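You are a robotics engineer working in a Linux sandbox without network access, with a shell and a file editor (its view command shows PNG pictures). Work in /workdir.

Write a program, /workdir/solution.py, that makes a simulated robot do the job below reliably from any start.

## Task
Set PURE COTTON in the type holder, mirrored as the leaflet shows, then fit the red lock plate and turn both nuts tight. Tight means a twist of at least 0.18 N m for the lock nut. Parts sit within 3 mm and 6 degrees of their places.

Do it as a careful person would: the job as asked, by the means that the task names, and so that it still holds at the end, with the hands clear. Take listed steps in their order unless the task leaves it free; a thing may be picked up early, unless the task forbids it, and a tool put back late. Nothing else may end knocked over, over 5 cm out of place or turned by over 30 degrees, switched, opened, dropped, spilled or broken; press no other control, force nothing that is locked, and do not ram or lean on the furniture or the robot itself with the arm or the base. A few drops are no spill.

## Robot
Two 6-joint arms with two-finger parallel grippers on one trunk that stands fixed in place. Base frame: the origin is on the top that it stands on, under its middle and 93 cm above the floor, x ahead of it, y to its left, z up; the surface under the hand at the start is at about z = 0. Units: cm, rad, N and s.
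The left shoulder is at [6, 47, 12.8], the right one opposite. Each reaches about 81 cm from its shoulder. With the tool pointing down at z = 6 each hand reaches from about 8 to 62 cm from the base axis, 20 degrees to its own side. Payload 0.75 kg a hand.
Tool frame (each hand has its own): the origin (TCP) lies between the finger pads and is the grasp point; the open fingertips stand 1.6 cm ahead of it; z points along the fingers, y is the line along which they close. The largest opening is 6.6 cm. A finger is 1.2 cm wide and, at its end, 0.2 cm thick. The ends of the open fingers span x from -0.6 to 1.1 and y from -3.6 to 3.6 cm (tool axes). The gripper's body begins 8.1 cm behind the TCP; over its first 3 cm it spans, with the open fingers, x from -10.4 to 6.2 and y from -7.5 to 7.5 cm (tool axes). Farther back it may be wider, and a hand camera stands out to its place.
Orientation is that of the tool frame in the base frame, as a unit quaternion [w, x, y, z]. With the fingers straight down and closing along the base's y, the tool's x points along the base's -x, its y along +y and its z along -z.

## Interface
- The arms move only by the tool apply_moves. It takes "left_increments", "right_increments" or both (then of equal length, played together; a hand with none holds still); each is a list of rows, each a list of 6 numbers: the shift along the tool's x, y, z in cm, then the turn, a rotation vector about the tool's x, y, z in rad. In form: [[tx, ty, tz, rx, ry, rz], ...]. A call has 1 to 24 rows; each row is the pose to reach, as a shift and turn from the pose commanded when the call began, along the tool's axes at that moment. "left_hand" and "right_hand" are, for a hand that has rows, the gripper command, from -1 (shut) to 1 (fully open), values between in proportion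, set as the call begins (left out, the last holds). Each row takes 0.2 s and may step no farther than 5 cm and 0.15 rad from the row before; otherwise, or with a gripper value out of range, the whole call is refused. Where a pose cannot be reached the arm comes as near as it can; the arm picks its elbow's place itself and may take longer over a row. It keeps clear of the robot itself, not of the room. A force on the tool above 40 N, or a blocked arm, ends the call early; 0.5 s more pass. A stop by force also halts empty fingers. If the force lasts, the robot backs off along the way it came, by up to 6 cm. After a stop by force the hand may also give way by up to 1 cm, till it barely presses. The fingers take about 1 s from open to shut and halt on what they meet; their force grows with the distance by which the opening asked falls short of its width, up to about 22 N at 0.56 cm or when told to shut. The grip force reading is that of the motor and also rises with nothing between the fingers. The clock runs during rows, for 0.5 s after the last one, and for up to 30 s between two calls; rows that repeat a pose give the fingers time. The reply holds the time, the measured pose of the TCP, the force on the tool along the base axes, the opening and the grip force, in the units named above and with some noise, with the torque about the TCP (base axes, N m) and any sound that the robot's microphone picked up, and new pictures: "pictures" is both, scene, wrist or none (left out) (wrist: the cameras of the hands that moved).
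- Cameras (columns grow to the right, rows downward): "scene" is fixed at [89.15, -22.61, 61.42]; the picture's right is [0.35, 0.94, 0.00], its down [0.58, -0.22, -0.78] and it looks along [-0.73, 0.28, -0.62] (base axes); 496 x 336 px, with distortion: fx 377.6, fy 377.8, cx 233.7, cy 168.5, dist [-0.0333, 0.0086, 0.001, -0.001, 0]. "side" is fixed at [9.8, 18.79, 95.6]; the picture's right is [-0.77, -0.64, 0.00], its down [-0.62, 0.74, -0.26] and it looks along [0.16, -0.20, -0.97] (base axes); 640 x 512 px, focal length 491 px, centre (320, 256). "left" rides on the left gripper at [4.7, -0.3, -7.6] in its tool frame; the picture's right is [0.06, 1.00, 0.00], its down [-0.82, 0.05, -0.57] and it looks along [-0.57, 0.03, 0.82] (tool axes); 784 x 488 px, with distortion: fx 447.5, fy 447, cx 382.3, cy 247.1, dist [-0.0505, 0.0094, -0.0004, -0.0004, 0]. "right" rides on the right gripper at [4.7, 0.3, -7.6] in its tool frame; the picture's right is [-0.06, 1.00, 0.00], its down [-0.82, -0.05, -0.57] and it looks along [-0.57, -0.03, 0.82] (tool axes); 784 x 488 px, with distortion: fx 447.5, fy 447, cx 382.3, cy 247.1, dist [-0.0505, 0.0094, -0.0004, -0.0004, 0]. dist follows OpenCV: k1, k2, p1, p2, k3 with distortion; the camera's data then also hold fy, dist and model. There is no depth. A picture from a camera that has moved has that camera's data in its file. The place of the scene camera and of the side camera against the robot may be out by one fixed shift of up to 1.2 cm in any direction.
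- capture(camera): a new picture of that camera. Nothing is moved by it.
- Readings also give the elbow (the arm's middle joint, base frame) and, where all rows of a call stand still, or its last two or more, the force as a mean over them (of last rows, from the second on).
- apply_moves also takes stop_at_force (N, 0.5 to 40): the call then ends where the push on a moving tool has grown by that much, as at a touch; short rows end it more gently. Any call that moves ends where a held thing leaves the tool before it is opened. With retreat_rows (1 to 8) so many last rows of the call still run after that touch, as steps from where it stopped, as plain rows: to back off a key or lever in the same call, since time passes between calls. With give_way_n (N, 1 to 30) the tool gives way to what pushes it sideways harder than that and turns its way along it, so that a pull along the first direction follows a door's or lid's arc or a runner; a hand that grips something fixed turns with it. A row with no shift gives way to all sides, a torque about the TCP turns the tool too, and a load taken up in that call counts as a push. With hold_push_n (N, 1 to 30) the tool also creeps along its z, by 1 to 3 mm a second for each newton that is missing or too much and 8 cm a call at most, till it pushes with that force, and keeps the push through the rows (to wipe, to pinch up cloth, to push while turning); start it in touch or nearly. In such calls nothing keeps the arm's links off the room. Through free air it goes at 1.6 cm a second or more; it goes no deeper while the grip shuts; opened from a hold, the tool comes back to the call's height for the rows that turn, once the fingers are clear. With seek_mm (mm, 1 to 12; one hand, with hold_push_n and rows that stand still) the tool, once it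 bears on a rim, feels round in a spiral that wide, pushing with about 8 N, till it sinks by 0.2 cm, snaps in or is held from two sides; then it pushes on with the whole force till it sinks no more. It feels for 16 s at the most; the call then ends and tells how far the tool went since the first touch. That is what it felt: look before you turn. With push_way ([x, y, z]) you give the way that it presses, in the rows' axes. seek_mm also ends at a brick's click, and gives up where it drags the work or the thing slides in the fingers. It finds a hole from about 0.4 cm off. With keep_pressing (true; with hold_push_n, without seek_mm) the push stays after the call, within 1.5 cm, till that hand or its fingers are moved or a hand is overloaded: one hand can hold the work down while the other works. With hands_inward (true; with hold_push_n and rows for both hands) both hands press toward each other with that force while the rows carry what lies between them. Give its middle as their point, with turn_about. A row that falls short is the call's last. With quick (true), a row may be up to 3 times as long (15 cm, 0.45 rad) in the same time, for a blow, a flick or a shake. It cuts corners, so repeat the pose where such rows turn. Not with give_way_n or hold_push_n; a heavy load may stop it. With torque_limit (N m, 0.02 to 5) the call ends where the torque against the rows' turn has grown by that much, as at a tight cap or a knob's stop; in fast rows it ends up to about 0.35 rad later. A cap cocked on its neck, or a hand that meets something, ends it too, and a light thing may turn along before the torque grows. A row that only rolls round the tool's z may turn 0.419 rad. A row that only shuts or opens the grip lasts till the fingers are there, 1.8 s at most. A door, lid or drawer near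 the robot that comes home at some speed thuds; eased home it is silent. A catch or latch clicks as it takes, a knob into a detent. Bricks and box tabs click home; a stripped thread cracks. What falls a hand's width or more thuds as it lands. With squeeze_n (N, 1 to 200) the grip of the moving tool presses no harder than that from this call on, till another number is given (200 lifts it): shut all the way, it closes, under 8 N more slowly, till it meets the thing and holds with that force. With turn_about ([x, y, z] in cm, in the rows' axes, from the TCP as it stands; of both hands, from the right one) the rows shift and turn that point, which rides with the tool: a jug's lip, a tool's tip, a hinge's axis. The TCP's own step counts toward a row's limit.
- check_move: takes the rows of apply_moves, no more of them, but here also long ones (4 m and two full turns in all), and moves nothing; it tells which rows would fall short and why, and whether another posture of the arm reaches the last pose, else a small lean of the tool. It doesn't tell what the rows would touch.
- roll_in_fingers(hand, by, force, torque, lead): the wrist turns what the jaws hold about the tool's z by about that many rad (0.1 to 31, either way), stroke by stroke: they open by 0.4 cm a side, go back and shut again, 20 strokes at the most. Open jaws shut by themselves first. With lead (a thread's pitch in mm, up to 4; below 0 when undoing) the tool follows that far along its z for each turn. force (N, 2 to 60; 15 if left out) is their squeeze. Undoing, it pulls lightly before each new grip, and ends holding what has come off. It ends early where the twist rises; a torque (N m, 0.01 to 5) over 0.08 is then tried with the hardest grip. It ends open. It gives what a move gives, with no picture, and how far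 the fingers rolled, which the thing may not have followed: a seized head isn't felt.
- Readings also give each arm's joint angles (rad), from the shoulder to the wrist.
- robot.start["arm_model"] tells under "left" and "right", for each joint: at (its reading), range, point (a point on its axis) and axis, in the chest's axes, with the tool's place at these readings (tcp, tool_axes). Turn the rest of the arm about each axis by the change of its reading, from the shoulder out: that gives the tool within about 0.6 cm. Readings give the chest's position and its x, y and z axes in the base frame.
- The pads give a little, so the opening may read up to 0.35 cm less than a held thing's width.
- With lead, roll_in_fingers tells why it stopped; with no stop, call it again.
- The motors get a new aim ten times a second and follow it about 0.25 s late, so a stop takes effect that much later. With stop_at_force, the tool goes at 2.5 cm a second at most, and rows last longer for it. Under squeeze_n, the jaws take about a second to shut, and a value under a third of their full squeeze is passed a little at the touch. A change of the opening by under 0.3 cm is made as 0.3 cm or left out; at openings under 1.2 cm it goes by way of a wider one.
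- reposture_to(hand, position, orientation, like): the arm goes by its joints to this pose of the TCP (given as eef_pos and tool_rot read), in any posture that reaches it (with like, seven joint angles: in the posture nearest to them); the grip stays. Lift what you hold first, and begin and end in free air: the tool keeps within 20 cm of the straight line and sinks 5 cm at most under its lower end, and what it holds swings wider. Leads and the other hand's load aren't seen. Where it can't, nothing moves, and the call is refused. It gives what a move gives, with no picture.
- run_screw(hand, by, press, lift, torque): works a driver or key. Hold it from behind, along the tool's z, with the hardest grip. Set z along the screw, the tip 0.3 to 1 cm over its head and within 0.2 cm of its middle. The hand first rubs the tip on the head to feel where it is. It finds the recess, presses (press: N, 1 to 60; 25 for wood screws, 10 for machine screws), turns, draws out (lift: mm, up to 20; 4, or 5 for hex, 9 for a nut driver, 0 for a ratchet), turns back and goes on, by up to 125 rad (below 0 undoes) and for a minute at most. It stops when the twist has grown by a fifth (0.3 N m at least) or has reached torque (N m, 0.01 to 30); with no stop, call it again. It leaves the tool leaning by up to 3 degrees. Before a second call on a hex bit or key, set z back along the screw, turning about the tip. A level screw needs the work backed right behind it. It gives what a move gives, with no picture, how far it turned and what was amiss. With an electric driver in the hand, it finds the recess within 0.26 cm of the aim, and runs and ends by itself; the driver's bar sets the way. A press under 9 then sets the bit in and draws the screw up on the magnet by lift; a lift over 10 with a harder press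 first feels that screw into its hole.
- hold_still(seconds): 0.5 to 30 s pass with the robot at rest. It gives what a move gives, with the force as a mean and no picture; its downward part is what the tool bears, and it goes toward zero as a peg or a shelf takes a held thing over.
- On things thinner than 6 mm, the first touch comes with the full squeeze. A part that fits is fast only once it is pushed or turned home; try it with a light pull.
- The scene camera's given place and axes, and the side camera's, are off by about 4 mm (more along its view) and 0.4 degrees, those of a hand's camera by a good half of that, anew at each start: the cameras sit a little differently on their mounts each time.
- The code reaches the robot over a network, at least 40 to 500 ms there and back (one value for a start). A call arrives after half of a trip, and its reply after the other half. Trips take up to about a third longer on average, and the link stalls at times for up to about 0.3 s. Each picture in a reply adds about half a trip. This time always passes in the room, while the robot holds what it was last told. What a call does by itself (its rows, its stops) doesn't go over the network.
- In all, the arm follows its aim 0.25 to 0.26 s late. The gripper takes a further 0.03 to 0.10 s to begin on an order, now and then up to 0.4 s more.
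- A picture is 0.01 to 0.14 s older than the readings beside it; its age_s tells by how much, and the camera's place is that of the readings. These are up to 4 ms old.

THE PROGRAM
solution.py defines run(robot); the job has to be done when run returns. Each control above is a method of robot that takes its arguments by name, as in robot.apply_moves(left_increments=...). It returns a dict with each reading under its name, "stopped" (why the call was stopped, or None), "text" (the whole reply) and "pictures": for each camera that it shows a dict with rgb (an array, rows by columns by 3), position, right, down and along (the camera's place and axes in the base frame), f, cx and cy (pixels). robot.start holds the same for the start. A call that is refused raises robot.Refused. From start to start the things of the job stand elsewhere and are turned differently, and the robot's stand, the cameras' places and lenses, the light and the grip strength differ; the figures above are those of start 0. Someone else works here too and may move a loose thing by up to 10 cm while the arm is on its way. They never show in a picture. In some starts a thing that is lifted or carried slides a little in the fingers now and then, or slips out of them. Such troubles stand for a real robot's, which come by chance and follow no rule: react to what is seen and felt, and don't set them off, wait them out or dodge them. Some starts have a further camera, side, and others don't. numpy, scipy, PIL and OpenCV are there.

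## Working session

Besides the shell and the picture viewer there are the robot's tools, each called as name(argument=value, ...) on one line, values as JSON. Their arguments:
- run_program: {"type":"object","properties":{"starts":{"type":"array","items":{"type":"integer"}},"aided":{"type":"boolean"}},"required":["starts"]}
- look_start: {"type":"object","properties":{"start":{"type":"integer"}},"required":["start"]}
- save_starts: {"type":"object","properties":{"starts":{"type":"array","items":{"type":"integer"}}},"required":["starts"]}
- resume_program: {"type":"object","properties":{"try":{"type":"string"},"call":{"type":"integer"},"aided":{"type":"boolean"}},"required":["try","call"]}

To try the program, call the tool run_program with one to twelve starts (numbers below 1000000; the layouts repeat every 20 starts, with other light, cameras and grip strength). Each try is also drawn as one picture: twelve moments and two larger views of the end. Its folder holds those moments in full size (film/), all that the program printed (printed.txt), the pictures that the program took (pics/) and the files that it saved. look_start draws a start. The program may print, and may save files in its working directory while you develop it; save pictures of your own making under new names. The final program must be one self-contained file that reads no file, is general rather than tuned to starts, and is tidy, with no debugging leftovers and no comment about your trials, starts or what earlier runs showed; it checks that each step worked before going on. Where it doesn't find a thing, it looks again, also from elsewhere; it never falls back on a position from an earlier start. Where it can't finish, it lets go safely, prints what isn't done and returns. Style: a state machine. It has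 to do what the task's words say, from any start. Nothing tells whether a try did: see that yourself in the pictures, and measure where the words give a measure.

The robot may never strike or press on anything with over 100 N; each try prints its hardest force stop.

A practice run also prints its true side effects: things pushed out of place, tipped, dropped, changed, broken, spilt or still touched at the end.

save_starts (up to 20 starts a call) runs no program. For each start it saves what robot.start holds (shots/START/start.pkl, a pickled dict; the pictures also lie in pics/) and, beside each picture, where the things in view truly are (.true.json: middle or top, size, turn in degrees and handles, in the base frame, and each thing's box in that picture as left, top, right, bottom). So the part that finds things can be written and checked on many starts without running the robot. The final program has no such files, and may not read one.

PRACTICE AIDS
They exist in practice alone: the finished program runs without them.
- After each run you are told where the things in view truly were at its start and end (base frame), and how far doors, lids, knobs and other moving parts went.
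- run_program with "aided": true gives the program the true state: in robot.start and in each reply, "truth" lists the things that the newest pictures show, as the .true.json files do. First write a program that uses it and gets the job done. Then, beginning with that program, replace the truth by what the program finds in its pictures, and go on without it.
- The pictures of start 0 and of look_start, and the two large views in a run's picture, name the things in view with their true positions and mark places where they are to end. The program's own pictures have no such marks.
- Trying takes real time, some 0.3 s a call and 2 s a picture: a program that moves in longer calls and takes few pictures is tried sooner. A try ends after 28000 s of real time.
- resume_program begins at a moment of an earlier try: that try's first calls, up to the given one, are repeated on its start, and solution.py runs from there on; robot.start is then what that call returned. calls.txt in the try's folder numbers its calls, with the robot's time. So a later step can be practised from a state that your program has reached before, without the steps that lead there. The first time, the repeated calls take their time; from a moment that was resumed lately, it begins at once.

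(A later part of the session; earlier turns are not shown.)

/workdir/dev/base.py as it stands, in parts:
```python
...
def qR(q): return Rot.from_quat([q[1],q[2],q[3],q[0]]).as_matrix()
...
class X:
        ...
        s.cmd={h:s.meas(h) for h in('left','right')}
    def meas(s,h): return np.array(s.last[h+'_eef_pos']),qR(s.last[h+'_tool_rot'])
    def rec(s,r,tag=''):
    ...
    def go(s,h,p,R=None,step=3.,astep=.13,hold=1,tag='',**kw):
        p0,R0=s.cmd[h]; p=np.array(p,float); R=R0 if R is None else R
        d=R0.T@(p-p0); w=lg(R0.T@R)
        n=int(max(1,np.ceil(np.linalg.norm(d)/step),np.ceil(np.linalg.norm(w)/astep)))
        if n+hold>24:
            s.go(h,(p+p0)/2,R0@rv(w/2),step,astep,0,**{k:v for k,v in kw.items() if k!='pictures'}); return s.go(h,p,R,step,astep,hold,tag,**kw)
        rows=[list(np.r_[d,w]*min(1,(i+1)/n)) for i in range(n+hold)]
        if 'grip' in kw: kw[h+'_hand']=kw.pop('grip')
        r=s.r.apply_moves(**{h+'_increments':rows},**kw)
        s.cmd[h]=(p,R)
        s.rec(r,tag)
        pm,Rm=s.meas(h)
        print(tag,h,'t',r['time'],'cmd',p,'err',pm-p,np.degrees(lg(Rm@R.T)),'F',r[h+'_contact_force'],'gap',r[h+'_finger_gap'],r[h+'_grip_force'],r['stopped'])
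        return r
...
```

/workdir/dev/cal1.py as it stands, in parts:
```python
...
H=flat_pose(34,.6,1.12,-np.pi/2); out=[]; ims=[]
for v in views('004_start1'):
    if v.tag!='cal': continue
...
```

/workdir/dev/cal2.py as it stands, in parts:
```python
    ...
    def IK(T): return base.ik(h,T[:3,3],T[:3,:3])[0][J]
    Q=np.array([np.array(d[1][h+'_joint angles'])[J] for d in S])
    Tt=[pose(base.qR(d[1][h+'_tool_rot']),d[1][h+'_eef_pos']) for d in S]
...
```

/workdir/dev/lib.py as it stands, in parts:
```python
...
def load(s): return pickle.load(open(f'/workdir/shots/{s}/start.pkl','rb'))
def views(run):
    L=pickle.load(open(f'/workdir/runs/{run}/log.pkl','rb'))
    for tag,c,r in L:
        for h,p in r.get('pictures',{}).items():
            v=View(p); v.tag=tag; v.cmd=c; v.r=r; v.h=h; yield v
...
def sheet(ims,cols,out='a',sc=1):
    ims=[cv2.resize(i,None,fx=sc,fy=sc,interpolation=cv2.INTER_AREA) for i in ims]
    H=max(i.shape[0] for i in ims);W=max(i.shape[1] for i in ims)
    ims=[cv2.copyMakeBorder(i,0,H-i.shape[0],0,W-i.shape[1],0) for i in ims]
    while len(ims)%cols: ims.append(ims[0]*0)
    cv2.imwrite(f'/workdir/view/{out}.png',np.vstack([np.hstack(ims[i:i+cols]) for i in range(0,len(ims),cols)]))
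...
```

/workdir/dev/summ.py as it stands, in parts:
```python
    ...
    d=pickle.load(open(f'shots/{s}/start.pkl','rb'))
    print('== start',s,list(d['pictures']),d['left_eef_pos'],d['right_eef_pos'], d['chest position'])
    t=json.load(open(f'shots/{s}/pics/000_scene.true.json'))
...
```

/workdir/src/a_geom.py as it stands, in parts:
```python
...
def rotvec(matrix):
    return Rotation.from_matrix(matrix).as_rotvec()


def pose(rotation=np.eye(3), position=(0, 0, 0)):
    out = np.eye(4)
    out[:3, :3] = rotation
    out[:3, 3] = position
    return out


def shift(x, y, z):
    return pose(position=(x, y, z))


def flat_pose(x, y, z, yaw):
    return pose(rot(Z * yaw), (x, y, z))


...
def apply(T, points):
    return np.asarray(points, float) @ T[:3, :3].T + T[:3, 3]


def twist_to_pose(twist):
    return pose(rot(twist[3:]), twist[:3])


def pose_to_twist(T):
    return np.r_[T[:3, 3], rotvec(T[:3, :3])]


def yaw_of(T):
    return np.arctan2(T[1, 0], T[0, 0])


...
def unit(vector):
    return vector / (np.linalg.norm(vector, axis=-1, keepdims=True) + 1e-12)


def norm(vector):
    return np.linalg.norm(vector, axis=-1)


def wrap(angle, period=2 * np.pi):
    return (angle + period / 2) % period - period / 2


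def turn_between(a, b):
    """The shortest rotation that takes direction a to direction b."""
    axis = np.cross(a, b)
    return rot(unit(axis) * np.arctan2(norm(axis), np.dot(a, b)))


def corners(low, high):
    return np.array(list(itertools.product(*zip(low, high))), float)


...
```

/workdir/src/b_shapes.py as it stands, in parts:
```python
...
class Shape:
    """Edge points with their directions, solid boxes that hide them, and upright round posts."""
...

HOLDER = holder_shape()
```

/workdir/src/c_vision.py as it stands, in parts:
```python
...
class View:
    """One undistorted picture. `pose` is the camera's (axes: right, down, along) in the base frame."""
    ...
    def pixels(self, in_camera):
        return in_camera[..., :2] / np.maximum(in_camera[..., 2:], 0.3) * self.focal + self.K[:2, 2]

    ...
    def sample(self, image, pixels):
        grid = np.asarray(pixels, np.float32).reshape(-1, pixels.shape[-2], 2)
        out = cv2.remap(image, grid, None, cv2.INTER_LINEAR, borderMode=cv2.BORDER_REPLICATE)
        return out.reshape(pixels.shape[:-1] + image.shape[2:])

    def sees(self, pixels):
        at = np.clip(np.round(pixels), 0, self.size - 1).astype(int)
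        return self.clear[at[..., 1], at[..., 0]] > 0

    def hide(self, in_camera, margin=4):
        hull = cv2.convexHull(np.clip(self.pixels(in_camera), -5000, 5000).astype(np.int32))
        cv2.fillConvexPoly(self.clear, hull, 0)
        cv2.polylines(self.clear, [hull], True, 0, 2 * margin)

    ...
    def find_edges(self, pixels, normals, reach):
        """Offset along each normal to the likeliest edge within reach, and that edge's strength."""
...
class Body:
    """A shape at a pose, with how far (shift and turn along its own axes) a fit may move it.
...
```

```bash
cd /workdir/dev; cat > fing.py <<'E'
from lib import *
import base
from scipy.optimize import least_squares
def nominal(h):
    s=1 if h=='right' else -1
    u,_,w=np.linalg.svd(np.c_[[-.06*s,1,0],[-.82,-.05*s,-.57],[-.57,-.03*s,.82]]); return u@w
V=[];MM={'left':[],'right':[]}
for s in range(20):
    d=load(s)
    for h in('right','left'):
        v=View(d['pictures'][h]); v.gap=d[h+'_finger_gap']; v.h=h; v.k=2*s+(h=='left'); v._strength=None; v.rgb=None; V.append(v)
        MM[h].append(pose_to_twist(inv(pose(base.qR(d[h+'_tool_rot']),d[h+'_eef_pos']))@v.pose))
M={h:twist_to_pose(np.mean(MM[h],0)) for h in MM}; print({h:np.mean(MM[h],0).round(4).tolist() for h in MM})
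M['left'][:3,3]=[4.7,-.3,-7.6];M['right'][:3,3]=[4.7,.3,-7.6]
for v in views('004_start1'):
    if v.tag=='fing': v.gap=v.r[v.h+'_finger_gap']; v.k=2+(v.h=='left'); V.append(v)
# A(x,y,z) B(x,y,z) C(x,y at z=-3) E(x,y at z=-4) A2(x,y at z=1.5)
def lines(g,gap,s):
    f=lambda x,y,z:np.array([x,s*(gap/2+y),z])
    A=f(g[0],0,g[1]);B=f(g[2],0,g[3]); 
    return [(f(g[4],g[5],1.5),f(g[6],g[7],-2)),(A,B),(f(g[8],g[9],1.3),f(g[10],g[11],-4))]
def pts(g,gap):
    P=[];D=[]
    for s in(1,-1):
        for i,(a,b) in enumerate(lines(g,gap,s)):
            if i==2 and gap<4.9 or i==1 and gap<3: continue
            n=[16,5,16][i]; t=np.linspace(.2,.8,n) if i==1 else np.linspace(.05,.8 if i==0 else 1,n); P.append(a+np.outer(t,b-a)); D.append(np.tile(unit(b-a),(n,1)))
    return np.vstack(P),np.vstack(D)
g=np.array([.7,1.65,-.2,1.55,.7,.2,1.6,1.8,-.25,0,-1,.2])
v=V[3]
man={6.61:[(0,-1,(243,148)),(0,-1,(0,205)),(0,1,(543,165)),(0,1,(784,243)),(2,-1,(246,188)),(2,-1,(172,488)),(2,1,(532,203)),(2,1,(622,488))],3.31:[(0,-1,(318,152)),(0,-1,(62,236)),(0,1,(470,161)),(0,1,(745,274))],5.02:[(2,-1,(279,190)),(2,-1,(210,488)),(2,1,(499,201)),(2,1,(587,488))]}
m0=np.array([0,0,0,0,0,0.])
def r0(z):
    o=[(z[:12]-g)*.5,z[12:]*3]
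    for gap,S in man.items():
        for i,s,p in S:
            a,b=v.pixels(apply(inv(M['left']@shift(*z[12:])),lines(z,gap,s)[i])); p=cv2.undistortPoints(np.array([[p]],float),v.K,np.array([-.0505,.0094,0,0,0]),P=v.K)[0,0]
            t=unit(b-a); o.append([(p-a)@[t[1],-t[0]]])
    return np.concatenate(o)
z=least_squares(r0,np.r_[g,0,0,0]).x; g=z[:12]; print(z)
m=np.zeros((40,6))
def edges(v,g,mm):
    P,D=pts(g,v.gap);T=inv(M[v.h]@twist_to_pose(mm)); px=v.pixels(apply(T,P)); t=unit(v.pixels(apply(T,P+.01*D))-px); return px,np.c_[t[:,1],-t[:,0]]
def dark_edge(v,px,nr,L):
    # sign so that normal points out of the finger
    st=np.arange(-L,L+.1,.5); pr=v.sample(v.tone,px[:,None]+st[:,None]*nr[:,None]).sum(2)/3
    sl=pr[:,4:]-pr[:,:-4]; sl=abs(sl)*(np.minimum(pr[:,4:],pr[:,:-4])<9.5)*np.exp(-.5*(st[2:-2]/L)**2); i=sl.argmax(1); return st[2:-2][i],sl.max(1)
for it,L in enumerate([30,30,20,12,8,5,3,3]):
    C=[]
    for v in V:
        px,nr=edges(v,g,m[v.k]); off,st=dark_edge(v,px,nr,L) if L>6 else v.find_edges(px,nr,L); C.append((px+off[:,None]*nr,nr,(st>.8)&v.sees(px)))
    def rr(v,c,g,mm):
        e=((edges(v,g,mm)[0]-c[0])*c[1]).sum(1)[c[2]]/(L/5); return np.sign(e)*np.sqrt(np.log1p(e*e))
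    W=np.array([5,5,5,200,200,200])*.6
    if it<4:
        for k in range(40): m[k]=least_squares(lambda mm:np.concatenate([rr(v,c,g,mm) for v,c in zip(V,C) if v.k==k]+[mm*W]),m[k]).x
    else:
        from scipy.sparse import lil_matrix
        def res(z): return np.concatenate([rr(v,c,z[:12],z[12+6*v.k:18+6*v.k]) for v,c in zip(V,C)]+[(z[12:].reshape(-1,6)*W).ravel(),(z[:12]-g)*.5])
        z0=np.r_[g,m.ravel()]; n=len(res(z0)); S=lil_matrix((n,252)); i=0
        for v,c in zip(V,C): k=c[2].sum(); S[i:i+k,:12]=1; S[i:i+k,12+6*v.k:18+6*v.k]=1; i+=k
        for j in range(240): S[i+j,12+j]=1
        for j in range(12): S[i+240+j,j]=1
        s=least_squares(res,z0,jac_sparsity=S,x_scale='jac',max_nfev=30); g=s.x[:12]; m=s.x[12:].reshape(-1,6); print(L,np.median(abs(s.fun))*L/5,g.round(3).tolist())
mt=np.array([(M[V[k].h]@twist_to_pose(m[k]))[:3,3]-M[V[k].h][:3,3] for k in range(40)])
print('mount shift in tool axes: right mean',mt[::2].mean(0),'left mean',mt[1::2].mean(0),'sd',mt.std(0),'rot sd',m[:,3:].std(0)/DEG); print(m[2:4]*[1,1,1,57,57,57],mt[2:4])
E
python3 fing.py
```

```text
{'left': [4.6776, -0.2815, -7.6909, -0.4902, -0.4608, 1.4595], 'right': [4.7035, 0.2852, -7.4888, -0.4685, -0.4977, 1.5744]}
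[ 0.7   1.65 -0.2   1.55  0.61  0.81  1.38  2.22 -2.08  0.83 -2.45  0.47 -0.42 -0.09 -0.08]
8 0.21859397926788646 [1.092, 1.629, 0.318, 1.667, 0.845, 0.221, 1.564, 1.677, -0.691, 0.263, -2.208, 0.57]
5 0.1167337617527519 [1.042, 1.64, 0.344, 1.655, 0.865, 0.21, 1.573, 1.701, -0.239, 0.007, -2.118, 0.518]
3 0.10416074504414471 [0.141, 1.664, -0.547, 1.67, 0.859, 0.237, 1.563, 1.743, -0.222, -0.001, -2.134, 0.529]
3 0.10445430487385257 [-0.864, 1.71, 0.58, 1.505, 0.853, 0.259, 1.568, 1.726, -0.257, 0.016, -2.118, 0.52]
mount shift in tool axes: right mean [ 0.01 -0.03  0.03] left mean [-0.01 -0.08 -0.02] sd [0.18 0.13 0.25] rot sd [0.14 0.28 0.22]
[[-0.13 -0.07 -0.23  0.1  -0.3  -0.25]
 [-0.19 -0.1  -0.07  0.16 -0.06 -0.06]] [[ 0.2  -0.12 -0.15]
 [ 0.11 -0.19  0.  ]]
```

```bash
cd /workdir; stat -c '%y %n' runs/004_start1/solution.py runs/004_start1/log.pkl runs/004_start1/film.png; cat >> src/b_shapes.py <<'E'
# In the tool frame. A finger's y is counted outward from its pad.
TIP = np.array([0.3, 0, 1.62])
CAMERA_MOUNT = {'left': twist_to_pose([4.7, -0.3, -7.6, -0.4902, -0.4608, 1.4595]),
                'right': twist_to_pose([4.7, 0.3, -7.6, -0.4685, -0.4977, 1.5744])}
FINGER_EDGES = np.array([[(0.88, 0.31, 1.38), (1.42, 1.43, -1.3)], [(0.55, 0, 1.63), (-0.05, 0, 1.57)],
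                         [(-0.34, 0.04, 1.05), (-2.12, 0.52, -4)]])
FINGER_SOLIDS = [np.array([(0.85, 0, 1.65), (0.85, 0.25, 1.6), (-0.22, 0, 1.6), (1.88, 2.35, -3.5), (1.9, 0.25, -3.5),
                           (-2.3, 0.55, -4.6), (-2.3, 3, -4.6), (1.5, 0.4, -5.5)]),
                 corners((0, 0.7, -6), (2.3, 3.9, -3.2))]


def on_fingers(points, gap):
    """Points of one finger as they stand on both at this opening."""
    return [(np.asarray(points) + (0, gap / 2, 0)) * (1, side, 1) for side in (1, -1)]


E
cat > src/e_arm.py <<'E'
# ---------------------------------------------------------------- the arms

def turns(axis, angles):
    """Rotations about one of the coordinate axes, for an array of angles."""
    angles = np.asarray(angles, float)
    out = np.zeros(angles.shape + (3, 3))
    i, j = (axis + 1) % 3, (axis + 2) % 3
    out[..., axis, axis] = 1
    out[..., i, i] = out[..., j, j] = np.cos(angles)
    out[..., j, i] = np.sin(angles)
    out[..., i, j] = -out[..., j, i]
    return out


class Kinematics:
    """Closed-form kinematics of one arm; the left arm is the mirror image of the right."""
    JOINTS = [0, 1, 3, 4, 5, 6]
    TOOL_AXES = np.array([[0, 0, 1.], [0, 1, 0], [-1, 0, 0]])

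    def __init__(self, side, start):
        model = start['arm_model'][side]
        points = np.array(model['point'])
        self.mirror = np.diag([1, -1 if side == 'left' else 1, 1, 1.])
        self.shoulder = points[1] + start['chest position']
        upper = points[3] - points[1]
        self.upper, self.fore, self.hand = norm(upper), norm(points[5] - points[3]), norm(model['tcp'] - points[5])
        reach = turns(2, model['at'][0]).T @ self.mirror[:3, :3] @ upper
        self.crank = np.arctan2(reach[0], reach[2]) - model['at'][1]
        self.limits = np.array(model['range'])[self.JOINTS]

    def forward(self, q):
        upper = turns(2, q[0]) @ turns(1, q[1] + self.crank)
        fore = turns(2, q[0]) @ turns(1, q[1] + q[2] - np.pi / 2)
        tool = fore @ turns(0, q[3]) @ turns(1, q[4]) @ turns(0, q[5]) @ self.TOOL_AXES
        place = upper[:, 2] * self.upper + fore[:, 0] * self.fore + tool[:, 2] * self.hand
        return shift(*self.shoulder) @ self.mirror @ pose(tool, place) @ self.mirror

    def inverse(self, T):
        """Joint angles for one pose or an array of poses, and by how much the arm is short of stretched."""
        T = self.mirror @ shift(*-self.shoulder) @ T @ self.mirror
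        wrist = T[..., :3, 3] - self.hand * T[..., :3, 2]
        swing, distance = np.arctan2(wrist[..., 1], wrist[..., 0]), norm(wrist)
        bend = np.arccos(np.clip((distance ** 2 - self.upper ** 2 - self.fore ** 2) / (2 * self.upper * self.fore), -1, 1))
        lift = (np.arctan2(norm(wrist[..., :2]), wrist[..., 2]) - self.crank
                - np.arctan2(self.fore * np.sin(bend), self.upper + self.fore * np.cos(bend)))
        fore = turns(2, swing) @ turns(1, lift + bend + self.crank - np.pi / 2)
        M = np.swapaxes(fore, -1, -2) @ T[..., :3, :3] @ self.TOOL_AXES.T
        q = np.stack([swing, lift, bend + self.crank, np.arctan2(M[..., 1, 0], -M[..., 2, 0]),
                      np.arccos(np.clip(M[..., 0, 0], -1, 1)), np.arctan2(M[..., 0, 1], M[..., 0, 2])], -1)
        return q, self.upper + self.fore - distance


class Calibration:
    """Kalman filter over each arm's joint offsets and camera mount, and the holder's place on the mat."""
    PER_ARM = np.array([0.012, 0.015, 0.02, 0.05, 0.05, 0.05, 0.25, 0.25, 0.25, 0.005, 0.005, 0.005])
    PLAY = np.array([0.08, 0.08, 0.09, 0.007, 0.007, 0.005])

    def __init__(self):
        self.mean = np.zeros(27)
        self.covariance = np.diag(np.r_[self.PER_ARM, self.PER_ARM, 3, 3, 0.2] ** 2)

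    def holder(self, mean=None):
        x, y, yaw = (self.mean if mean is None else mean)[24:]
        return flat_pose(x, y, MAT_TOP, yaw)

    def put_holder(self, T, spread):
        self.mean[24:] = T[0, 3], T[1, 3], yaw_of(T)
        self.covariance[24:] = self.covariance[:, 24:] = 0
        self.loosen_holder(spread)

    def loosen_holder(self, spread):
        self.covariance[24:, 24:] += np.diag(np.array([spread, spread, spread / 10]) ** 2)

    def linearise(self, predict):
        """A predicted pose, and how it changes (along its own axes) with the filter's state."""
        base = predict(self.mean)
        back = inv(base)
        J = np.zeros((6, len(self.mean)))
        for k in range(len(self.mean)):
            D = (back @ predict(self.mean + 1e-5 * (np.arange(len(self.mean)) == k))) / 1e-5
            J[:, k] = D[0, 3], D[1, 3], D[2, 3], D[2, 1], D[0, 2], D[1, 0]
        return base, J

    def spread(self, predict):
        J = self.linearise(predict)[1]
        return np.sqrt(np.diag(J @ self.covariance @ J.T) + self.PLAY ** 2)

    def update(self, predict, measured, info, play, gate=40):
        """Take in a measured pose unless it is too far from the predicted one."""
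        noise = np.linalg.inv(info + np.diag([0.1] * 3 + [10] * 3)) + np.diag(np.square(play))
        before = self.mean.copy()
        for _ in range(2):
            predicted, J = self.linearise(predict)
            miss = pose_to_twist(inv(predicted) @ measured) + J @ (self.mean - before)
            total = J @ self.covariance @ J.T + noise
            if miss @ np.linalg.solve(total, miss) > gate:
                self.mean = before
                return False
            gain = self.covariance @ J.T @ np.linalg.inv(total)
            self.mean = before + gain @ miss
        self.covariance = self.covariance - gain @ total @ gain.T
        return True


class Arm:
    """One arm. Poses given to and returned by it are true ones, as far as the calibration knows."""
    FULL_GAP = 6.6

    def __init__(self, side, link, calibration):
        self.side, self.link, self.calibration = side, link, calibration
        self.kinematics = Kinematics(side, link.reading)
        self.first = 0 if side == 'left' else 12
        self.command = self.read_pose()
        self.opening = self.gap
        self.load = None

    def read(self, name):
        return self.link.reading[f'{self.side}_{name}']

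    def read_pose(self):
        w, x, y, z = self.read('tool_rot')
        return pose(Rotation.from_quat([x, y, z, w]).as_matrix(), self.read('eef_pos'))

    def read_joints(self):
        return np.array(self.read('joint angles'))[Kinematics.JOINTS]

    @property
    def gap(self):
        return self.read('finger_gap')

    def mount(self, mean=None):
        mean = self.calibration.mean if mean is None else mean
        return CAMERA_MOUNT[self.side] @ twist_to_pose(mean[self.first + 6:self.first + 12])

    def tool_model(self):
        """The tool's present true pose as a function of the calibration's state."""
        q = self.read_joints()
        rest = inv(self.kinematics.forward(q)) @ self.read_pose()
        return lambda mean: self.kinematics.forward(q + mean[self.first:self.first + 6]) @ rest

    @property
    def tool(self):
        return self.tool_model()(self.calibration.mean)

    def joints_for(self, T):
        q, slack = self.kinematics.inverse(T)
        return q - self.calibration.mean[self.first:self.first + 6], slack

    def as_read(self, T):
        return self.kinematics.forward(self.joints_for(T)[0])

    def can_reach(self, T, slack=1.2):
        q, left = self.joints_for(T)
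        low, high = self.kinematics.limits.T
        return (left > slack) & (q > low + 0.13).all(-1) & (q < high - 0.13).all(-1) & (q[..., 4] > 0.3) & (abs(q[..., 3]) < 1.7)

    def path(self, a, b, step):
        """Poses from a to b: the tool goes straight and rolls the way that its last joint allows."""
        roll = self.kinematics.inverse(a)[0][5], self.kinematics.inverse(b)[0][5]
        tip = rotvec(turn_between(a[:3, 2], b[:3, 2]))

        def at(t):
            T = pose(rot(tip * t) @ a[:3, :3], a[:3, 3] + t * (b[:3, 3] - a[:3, 3]))
            by = wrap(roll[0] + t * (roll[1] - roll[0]) - self.kinematics.inverse(T)[0][5])
            return T @ pose(rot(Z * by * self.kinematics.mirror[1, 1]))

        count = 1
        while True:
            poses = [at(t) for t in np.linspace(0, 1, count + 1)]
            steps = np.array([pose_to_twist(inv(u) @ v) for u, v in zip(poses, poses[1:])])
            over = max(norm(steps[:, :3]).max() / step, norm(steps[:, 3:]).max() / 0.14, abs(roll[1] - roll[0]) / count / 0.2)
            if over <= 1 or count > 90:
                return poses[1:]
            count = max(count + 1, int(np.ceil(count * over)))

    def play(self, poses, opening=None, **options):
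        """Send commanded poses (as read) in as few calls as possible; returns the last reply."""
        if opening is not None:
            self.opening = opening
            options[f'{self.side}_hand'] = float(np.clip(2 * opening / self.FULL_GAP - 1, -1, 1))
        for first in range(0, len(poses), 20):
            batch = poses[first:first + 20]
            options[f'{self.side}_increments'] = [pose_to_twist(inv(self.command) @ T).tolist() for T in batch]
            reply = self.link.call('apply_moves', **options)
            if reply['stopped'] or 'out of reach' in reply['text']:
                self.command = self.read_pose()
                break
            self.command = batch[-1]
        return reply

    def move(self, *targets, step=4., settle=1, **options):
        poses = [self.command]
        for target in targets:
            poses += self.path(poses[-1], self.as_read(target), step)
        return self.play(poses[1:] + poses[-1:] * settle, **options)

    def nudge(self, target, step=0.5, settle=1, **options):
        """Move the command by as much as the tool is off the target."""
        here, there = self.read_pose(), self.as_read(target)
        goal = pose(there[:3, :3] @ here[:3, :3].T @ self.command[:3, :3], self.command[:3, 3] + there[:3, 3] - here[:3, 3])
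        return self.play(self.path(self.command, goal, step) + [goal] * settle, **options)

    def look(self):
        """A picture from the hand's camera, with its calibrated pose and the fingers masked out."""
        view = View(self.link.robot.capture(camera=self.side)['pictures'][self.side])
        tool, view.side = self.tool_model(), self.side
        view.camera_model = lambda mean: tool(mean) @ self.mount(mean)
        view.pose = view.camera_model(self.calibration.mean)
        self.hide_fingers(view)
        return view

    def hide_fingers(self, view):
        for solid in FINGER_SOLIDS:
            for points in on_fingers(solid, self.gap):
                view.hide(apply(inv(self.mount()), points))

    def calibrate_mount(self, picture):
        """Find where the camera sits from the outline of the open fingers."""
        view = View(picture)
        fingers = Body(Shape([line for lines in on_fingers(FINGER_EDGES, self.gap) for line in lines], spacing=0.15), np.eye(4))
        spread = self.calibration.PER_ARM[6:]
        best = 0, None, None
        for offset in np.vstack([np.zeros(3), corners((-0.22,) * 3, (0.22,) * 3)]):
            mount, info = fit(view, [fingers], spread, (20, 12, 7, 4, 2), self.mount() @ shift(*offset))
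            if fingers.score > best[0]:
                best = fingers.score, mount, info
        return best[0] > 0.7 and self.calibration.update(self.mount, best[1], best[2], [0.02, 0.02, 0.03, 0.002, 0.002, 0.002])


class Link:
    """The robot and its newest readings."""

    def __init__(self, robot):
        self.robot, self.reading = robot, robot.start

    def call(self, name, **arguments):
        self.reading = getattr(self.robot, name)(**arguments)
        return self.reading


E
sed -i 's/^HOLDER = holder_shape()/MAT_TOP = 1.12\nHOLDER = holder_shape()/' src/b_shapes.py
cat > dev/t4.py <<'E'
from lib import *
class R: pass
ims=[]
for s in range(20):
    r=R(); r.start=load(s); link=Link(r); c=Calibration(); o=[]
    for h in('left','right'):
        a=Arm(h,link,c); t=time.time(); ok=a.calibrate_mount(r.start['pictures'][h]); o+=[ok,c.mean[a.first+6:a.first+9],round(time.time()-t,2)]
        if s==0: print(pose_to_twist(inv(a.kinematics.forward(a.read_joints()))@a.read_pose()),a.kinematics.inverse(a.read_pose())[0]-a.read_joints(),a.kinematics.crank,len(a.path(a.command,a.command@flat_pose(3,1,1,-2),4)))
        if s==1:
            for v in views('004_start1'):
                if v.tag=='fing' and v.h==h and h=='left':
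                    link.reading=v.r; a.hide_fingers(v); im=(255*(v.rgb[:,:,::-1]/255.)**.6).astype(np.uint8); cv2.drawContours(im,cv2.findContours(v.clear,cv2.RETR_LIST,cv2.CHAIN_APPROX_NONE)[0],-1,(0,0,255)); ims.append(im)
            link.reading=r.start
    if s<4 or not(o[0] and o[3]): print(s,*o)
sheet(ims,3,sc=.6)
E
cd dev; python3 t4.py
```

```text
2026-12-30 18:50:00.809226084 +0000 runs/004_start1/solution.py
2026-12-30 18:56:57.233648579 +0000 runs/004_start1/log.pkl
1970-01-01 00:00:00.000000000 +0000 runs/004_start1/film.png
[-0.01  0.05 -0.04 -0.   -0.   -0.  ] [-0. -0.  0. -0.  0.  0.] 0.19578848162063836 15
[-0.04 -0.03  0.04  0.   -0.    0.  ] [-0. -0.  0. -0. -0.  0.] 0.19598389581581 15
0 True [-0.06 -0.14  0.33] 0.09 True [ 0.06 -0.17  0.09] 0.07
1 True [-0.19 -0.1  -0.07] 0.07 True [-0.16 -0.06 -0.24] 0.08
2 True [-0.35  0.07 -0.22] 0.07 True [ 0.04 -0.04 -0.12] 0.07
3 True [ 0.05 -0.11  0.44] 0.07 True [0.04 0.24 0.26] 0.06
```

View /workdir/view/a.png

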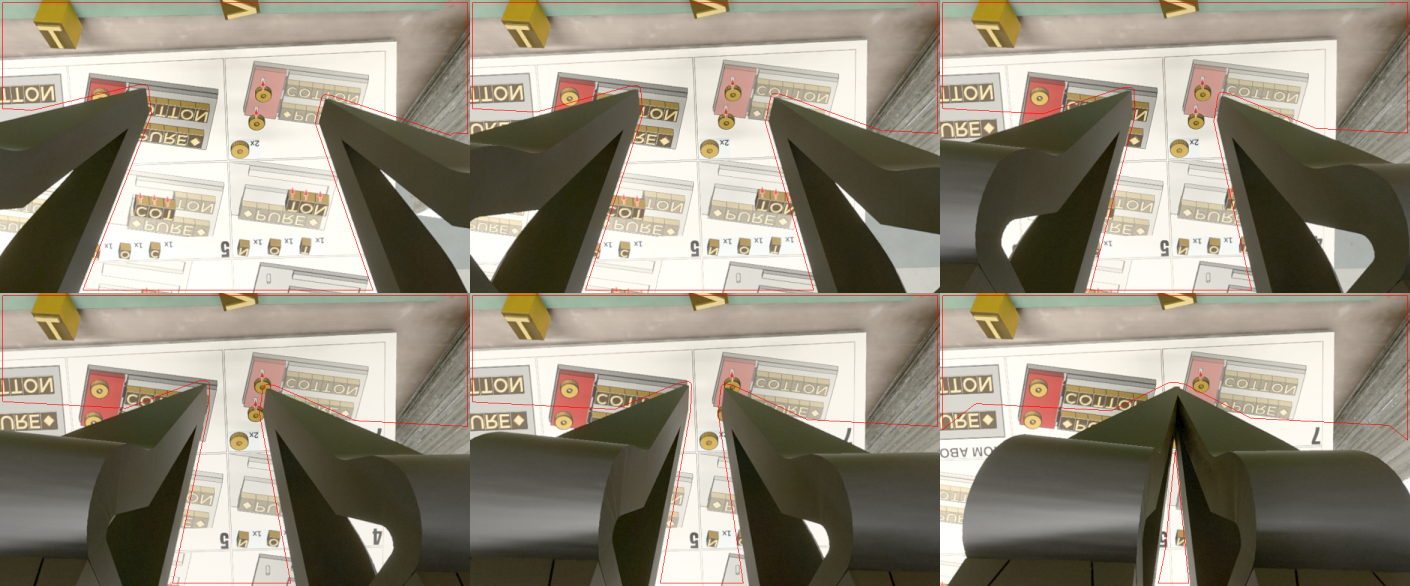

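```bash
cd /workdir; sed -i 's/corners((0, 0.7, -6), (2.3, 3.9, -3.2))/corners((0, 0.7, -6), (2.2, 3.7, -4.05))/' src/b_shapes.py; cat > dev/t5.py <<'E'
from lib import *
for s in range(20):
    d=load(s); o=[]
    for h in('left','right'):
        g=d['pictures'][h]['rgb'].astype('f').mean(2); gr=lambda g:np.percentile(np.hypot(cv2.Sobel(g,5,1,0),cv2.Sobel(g,5,0,1)),99.7)
        o+=[round(float(gr(g)/gr(cv2.GaussianBlur(g,(0,0),2))),2),int(np.median(g[:140])),round(float(np.median(abs(g-cv2.blur(g,(3,3)))[:140])),2)]
    print(s,o)
E
cd dev; python3 t5.py
```

```text
0 [2.54, 118, 0.78, 2.35, 111, 1.22]
1 [2.24, 147, 0.48, 1.78, 146, 0.63]
2 [1.92, 143, 1.22, 2.51, 137, 0.93]
3 [2.22, 130, 0.48, 2.48, 112, 0.44]
4 [1.92, 139, 0.63, 2.54, 124, 1.0]
5 [2.55, 150, 1.07, 2.16, 147, 0.56]
6 [2.34, 121, 1.22, 2.74, 116, 1.37]
7 [2.57, 77, 0.56, 2.83, 88, 0.52]
8 [2.16, 94, 0.81, 1.86, 77, 0.74]
9 [1.79, 139, 0.52, 2.04, 127, 0.48]
10 [1.7, 116, 0.37, 2.4, 122, 1.19]
11 [1.67, 107, 0.56, 2.54, 105, 0.48]
12 [2.01, 123, 1.11, 1.86, 110, 0.89]
13 [2.68, 111, 0.48, 2.49, 106, 0.63]
14 [2.44, 102, 0.48, 2.12, 95, 0.7]
15 [2.5, 82, 0.89, 2.61, 98, 0.67]
16 [1.98, 146, 1.3, 2.44, 154, 0.44]
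17 [1.85, 113, 0.52, 2.95, 96, 0.7]
18 [2.19, 123, 0.37, 2.46, 123, 0.67]
19 [2.29, 115, 0.81, 1.87, 110, 0.37]
```

```bash
cd /workdir; ls; ls dev src runs; wc -l src/*.py dev/*.py
```

```text
dev
pics
runs
shots
solution.py
src
start0
view
dev:
__pycache__
base.py
cal1.pkl
cal1.py
cal2.py
crop.py
fing.py
fith.py
fith2.py
lib.py
mont.py
sheet.py
summ.py
t1.py
t2.py
t3.py
t4.py
t5.py
vis0.py

runs:
002_start1
003_start1
004_start1

src:
a_geom.py
b_shapes.py
c_vision.py
e_arm.py
   92 src/a_geom.py
   77 src/b_shapes.py
  198 src/c_vision.py
  240 src/e_arm.py
   67 dev/base.py
   14 dev/cal1.py
   28 dev/cal2.py
   12 dev/crop.py
   66 dev/fing.py
   20 dev/fith.py
   59 dev/fith2.py
   23 dev/lib.py
    8 dev/mont.py
   11 dev/sheet.py
    7 dev/summ.py
    7 dev/t1.py
   11 dev/t2.py
   13 dev/t3.py
   15 dev/t4.py
    7 dev/t5.py
   40 dev/vis0.py
 1015 total
```

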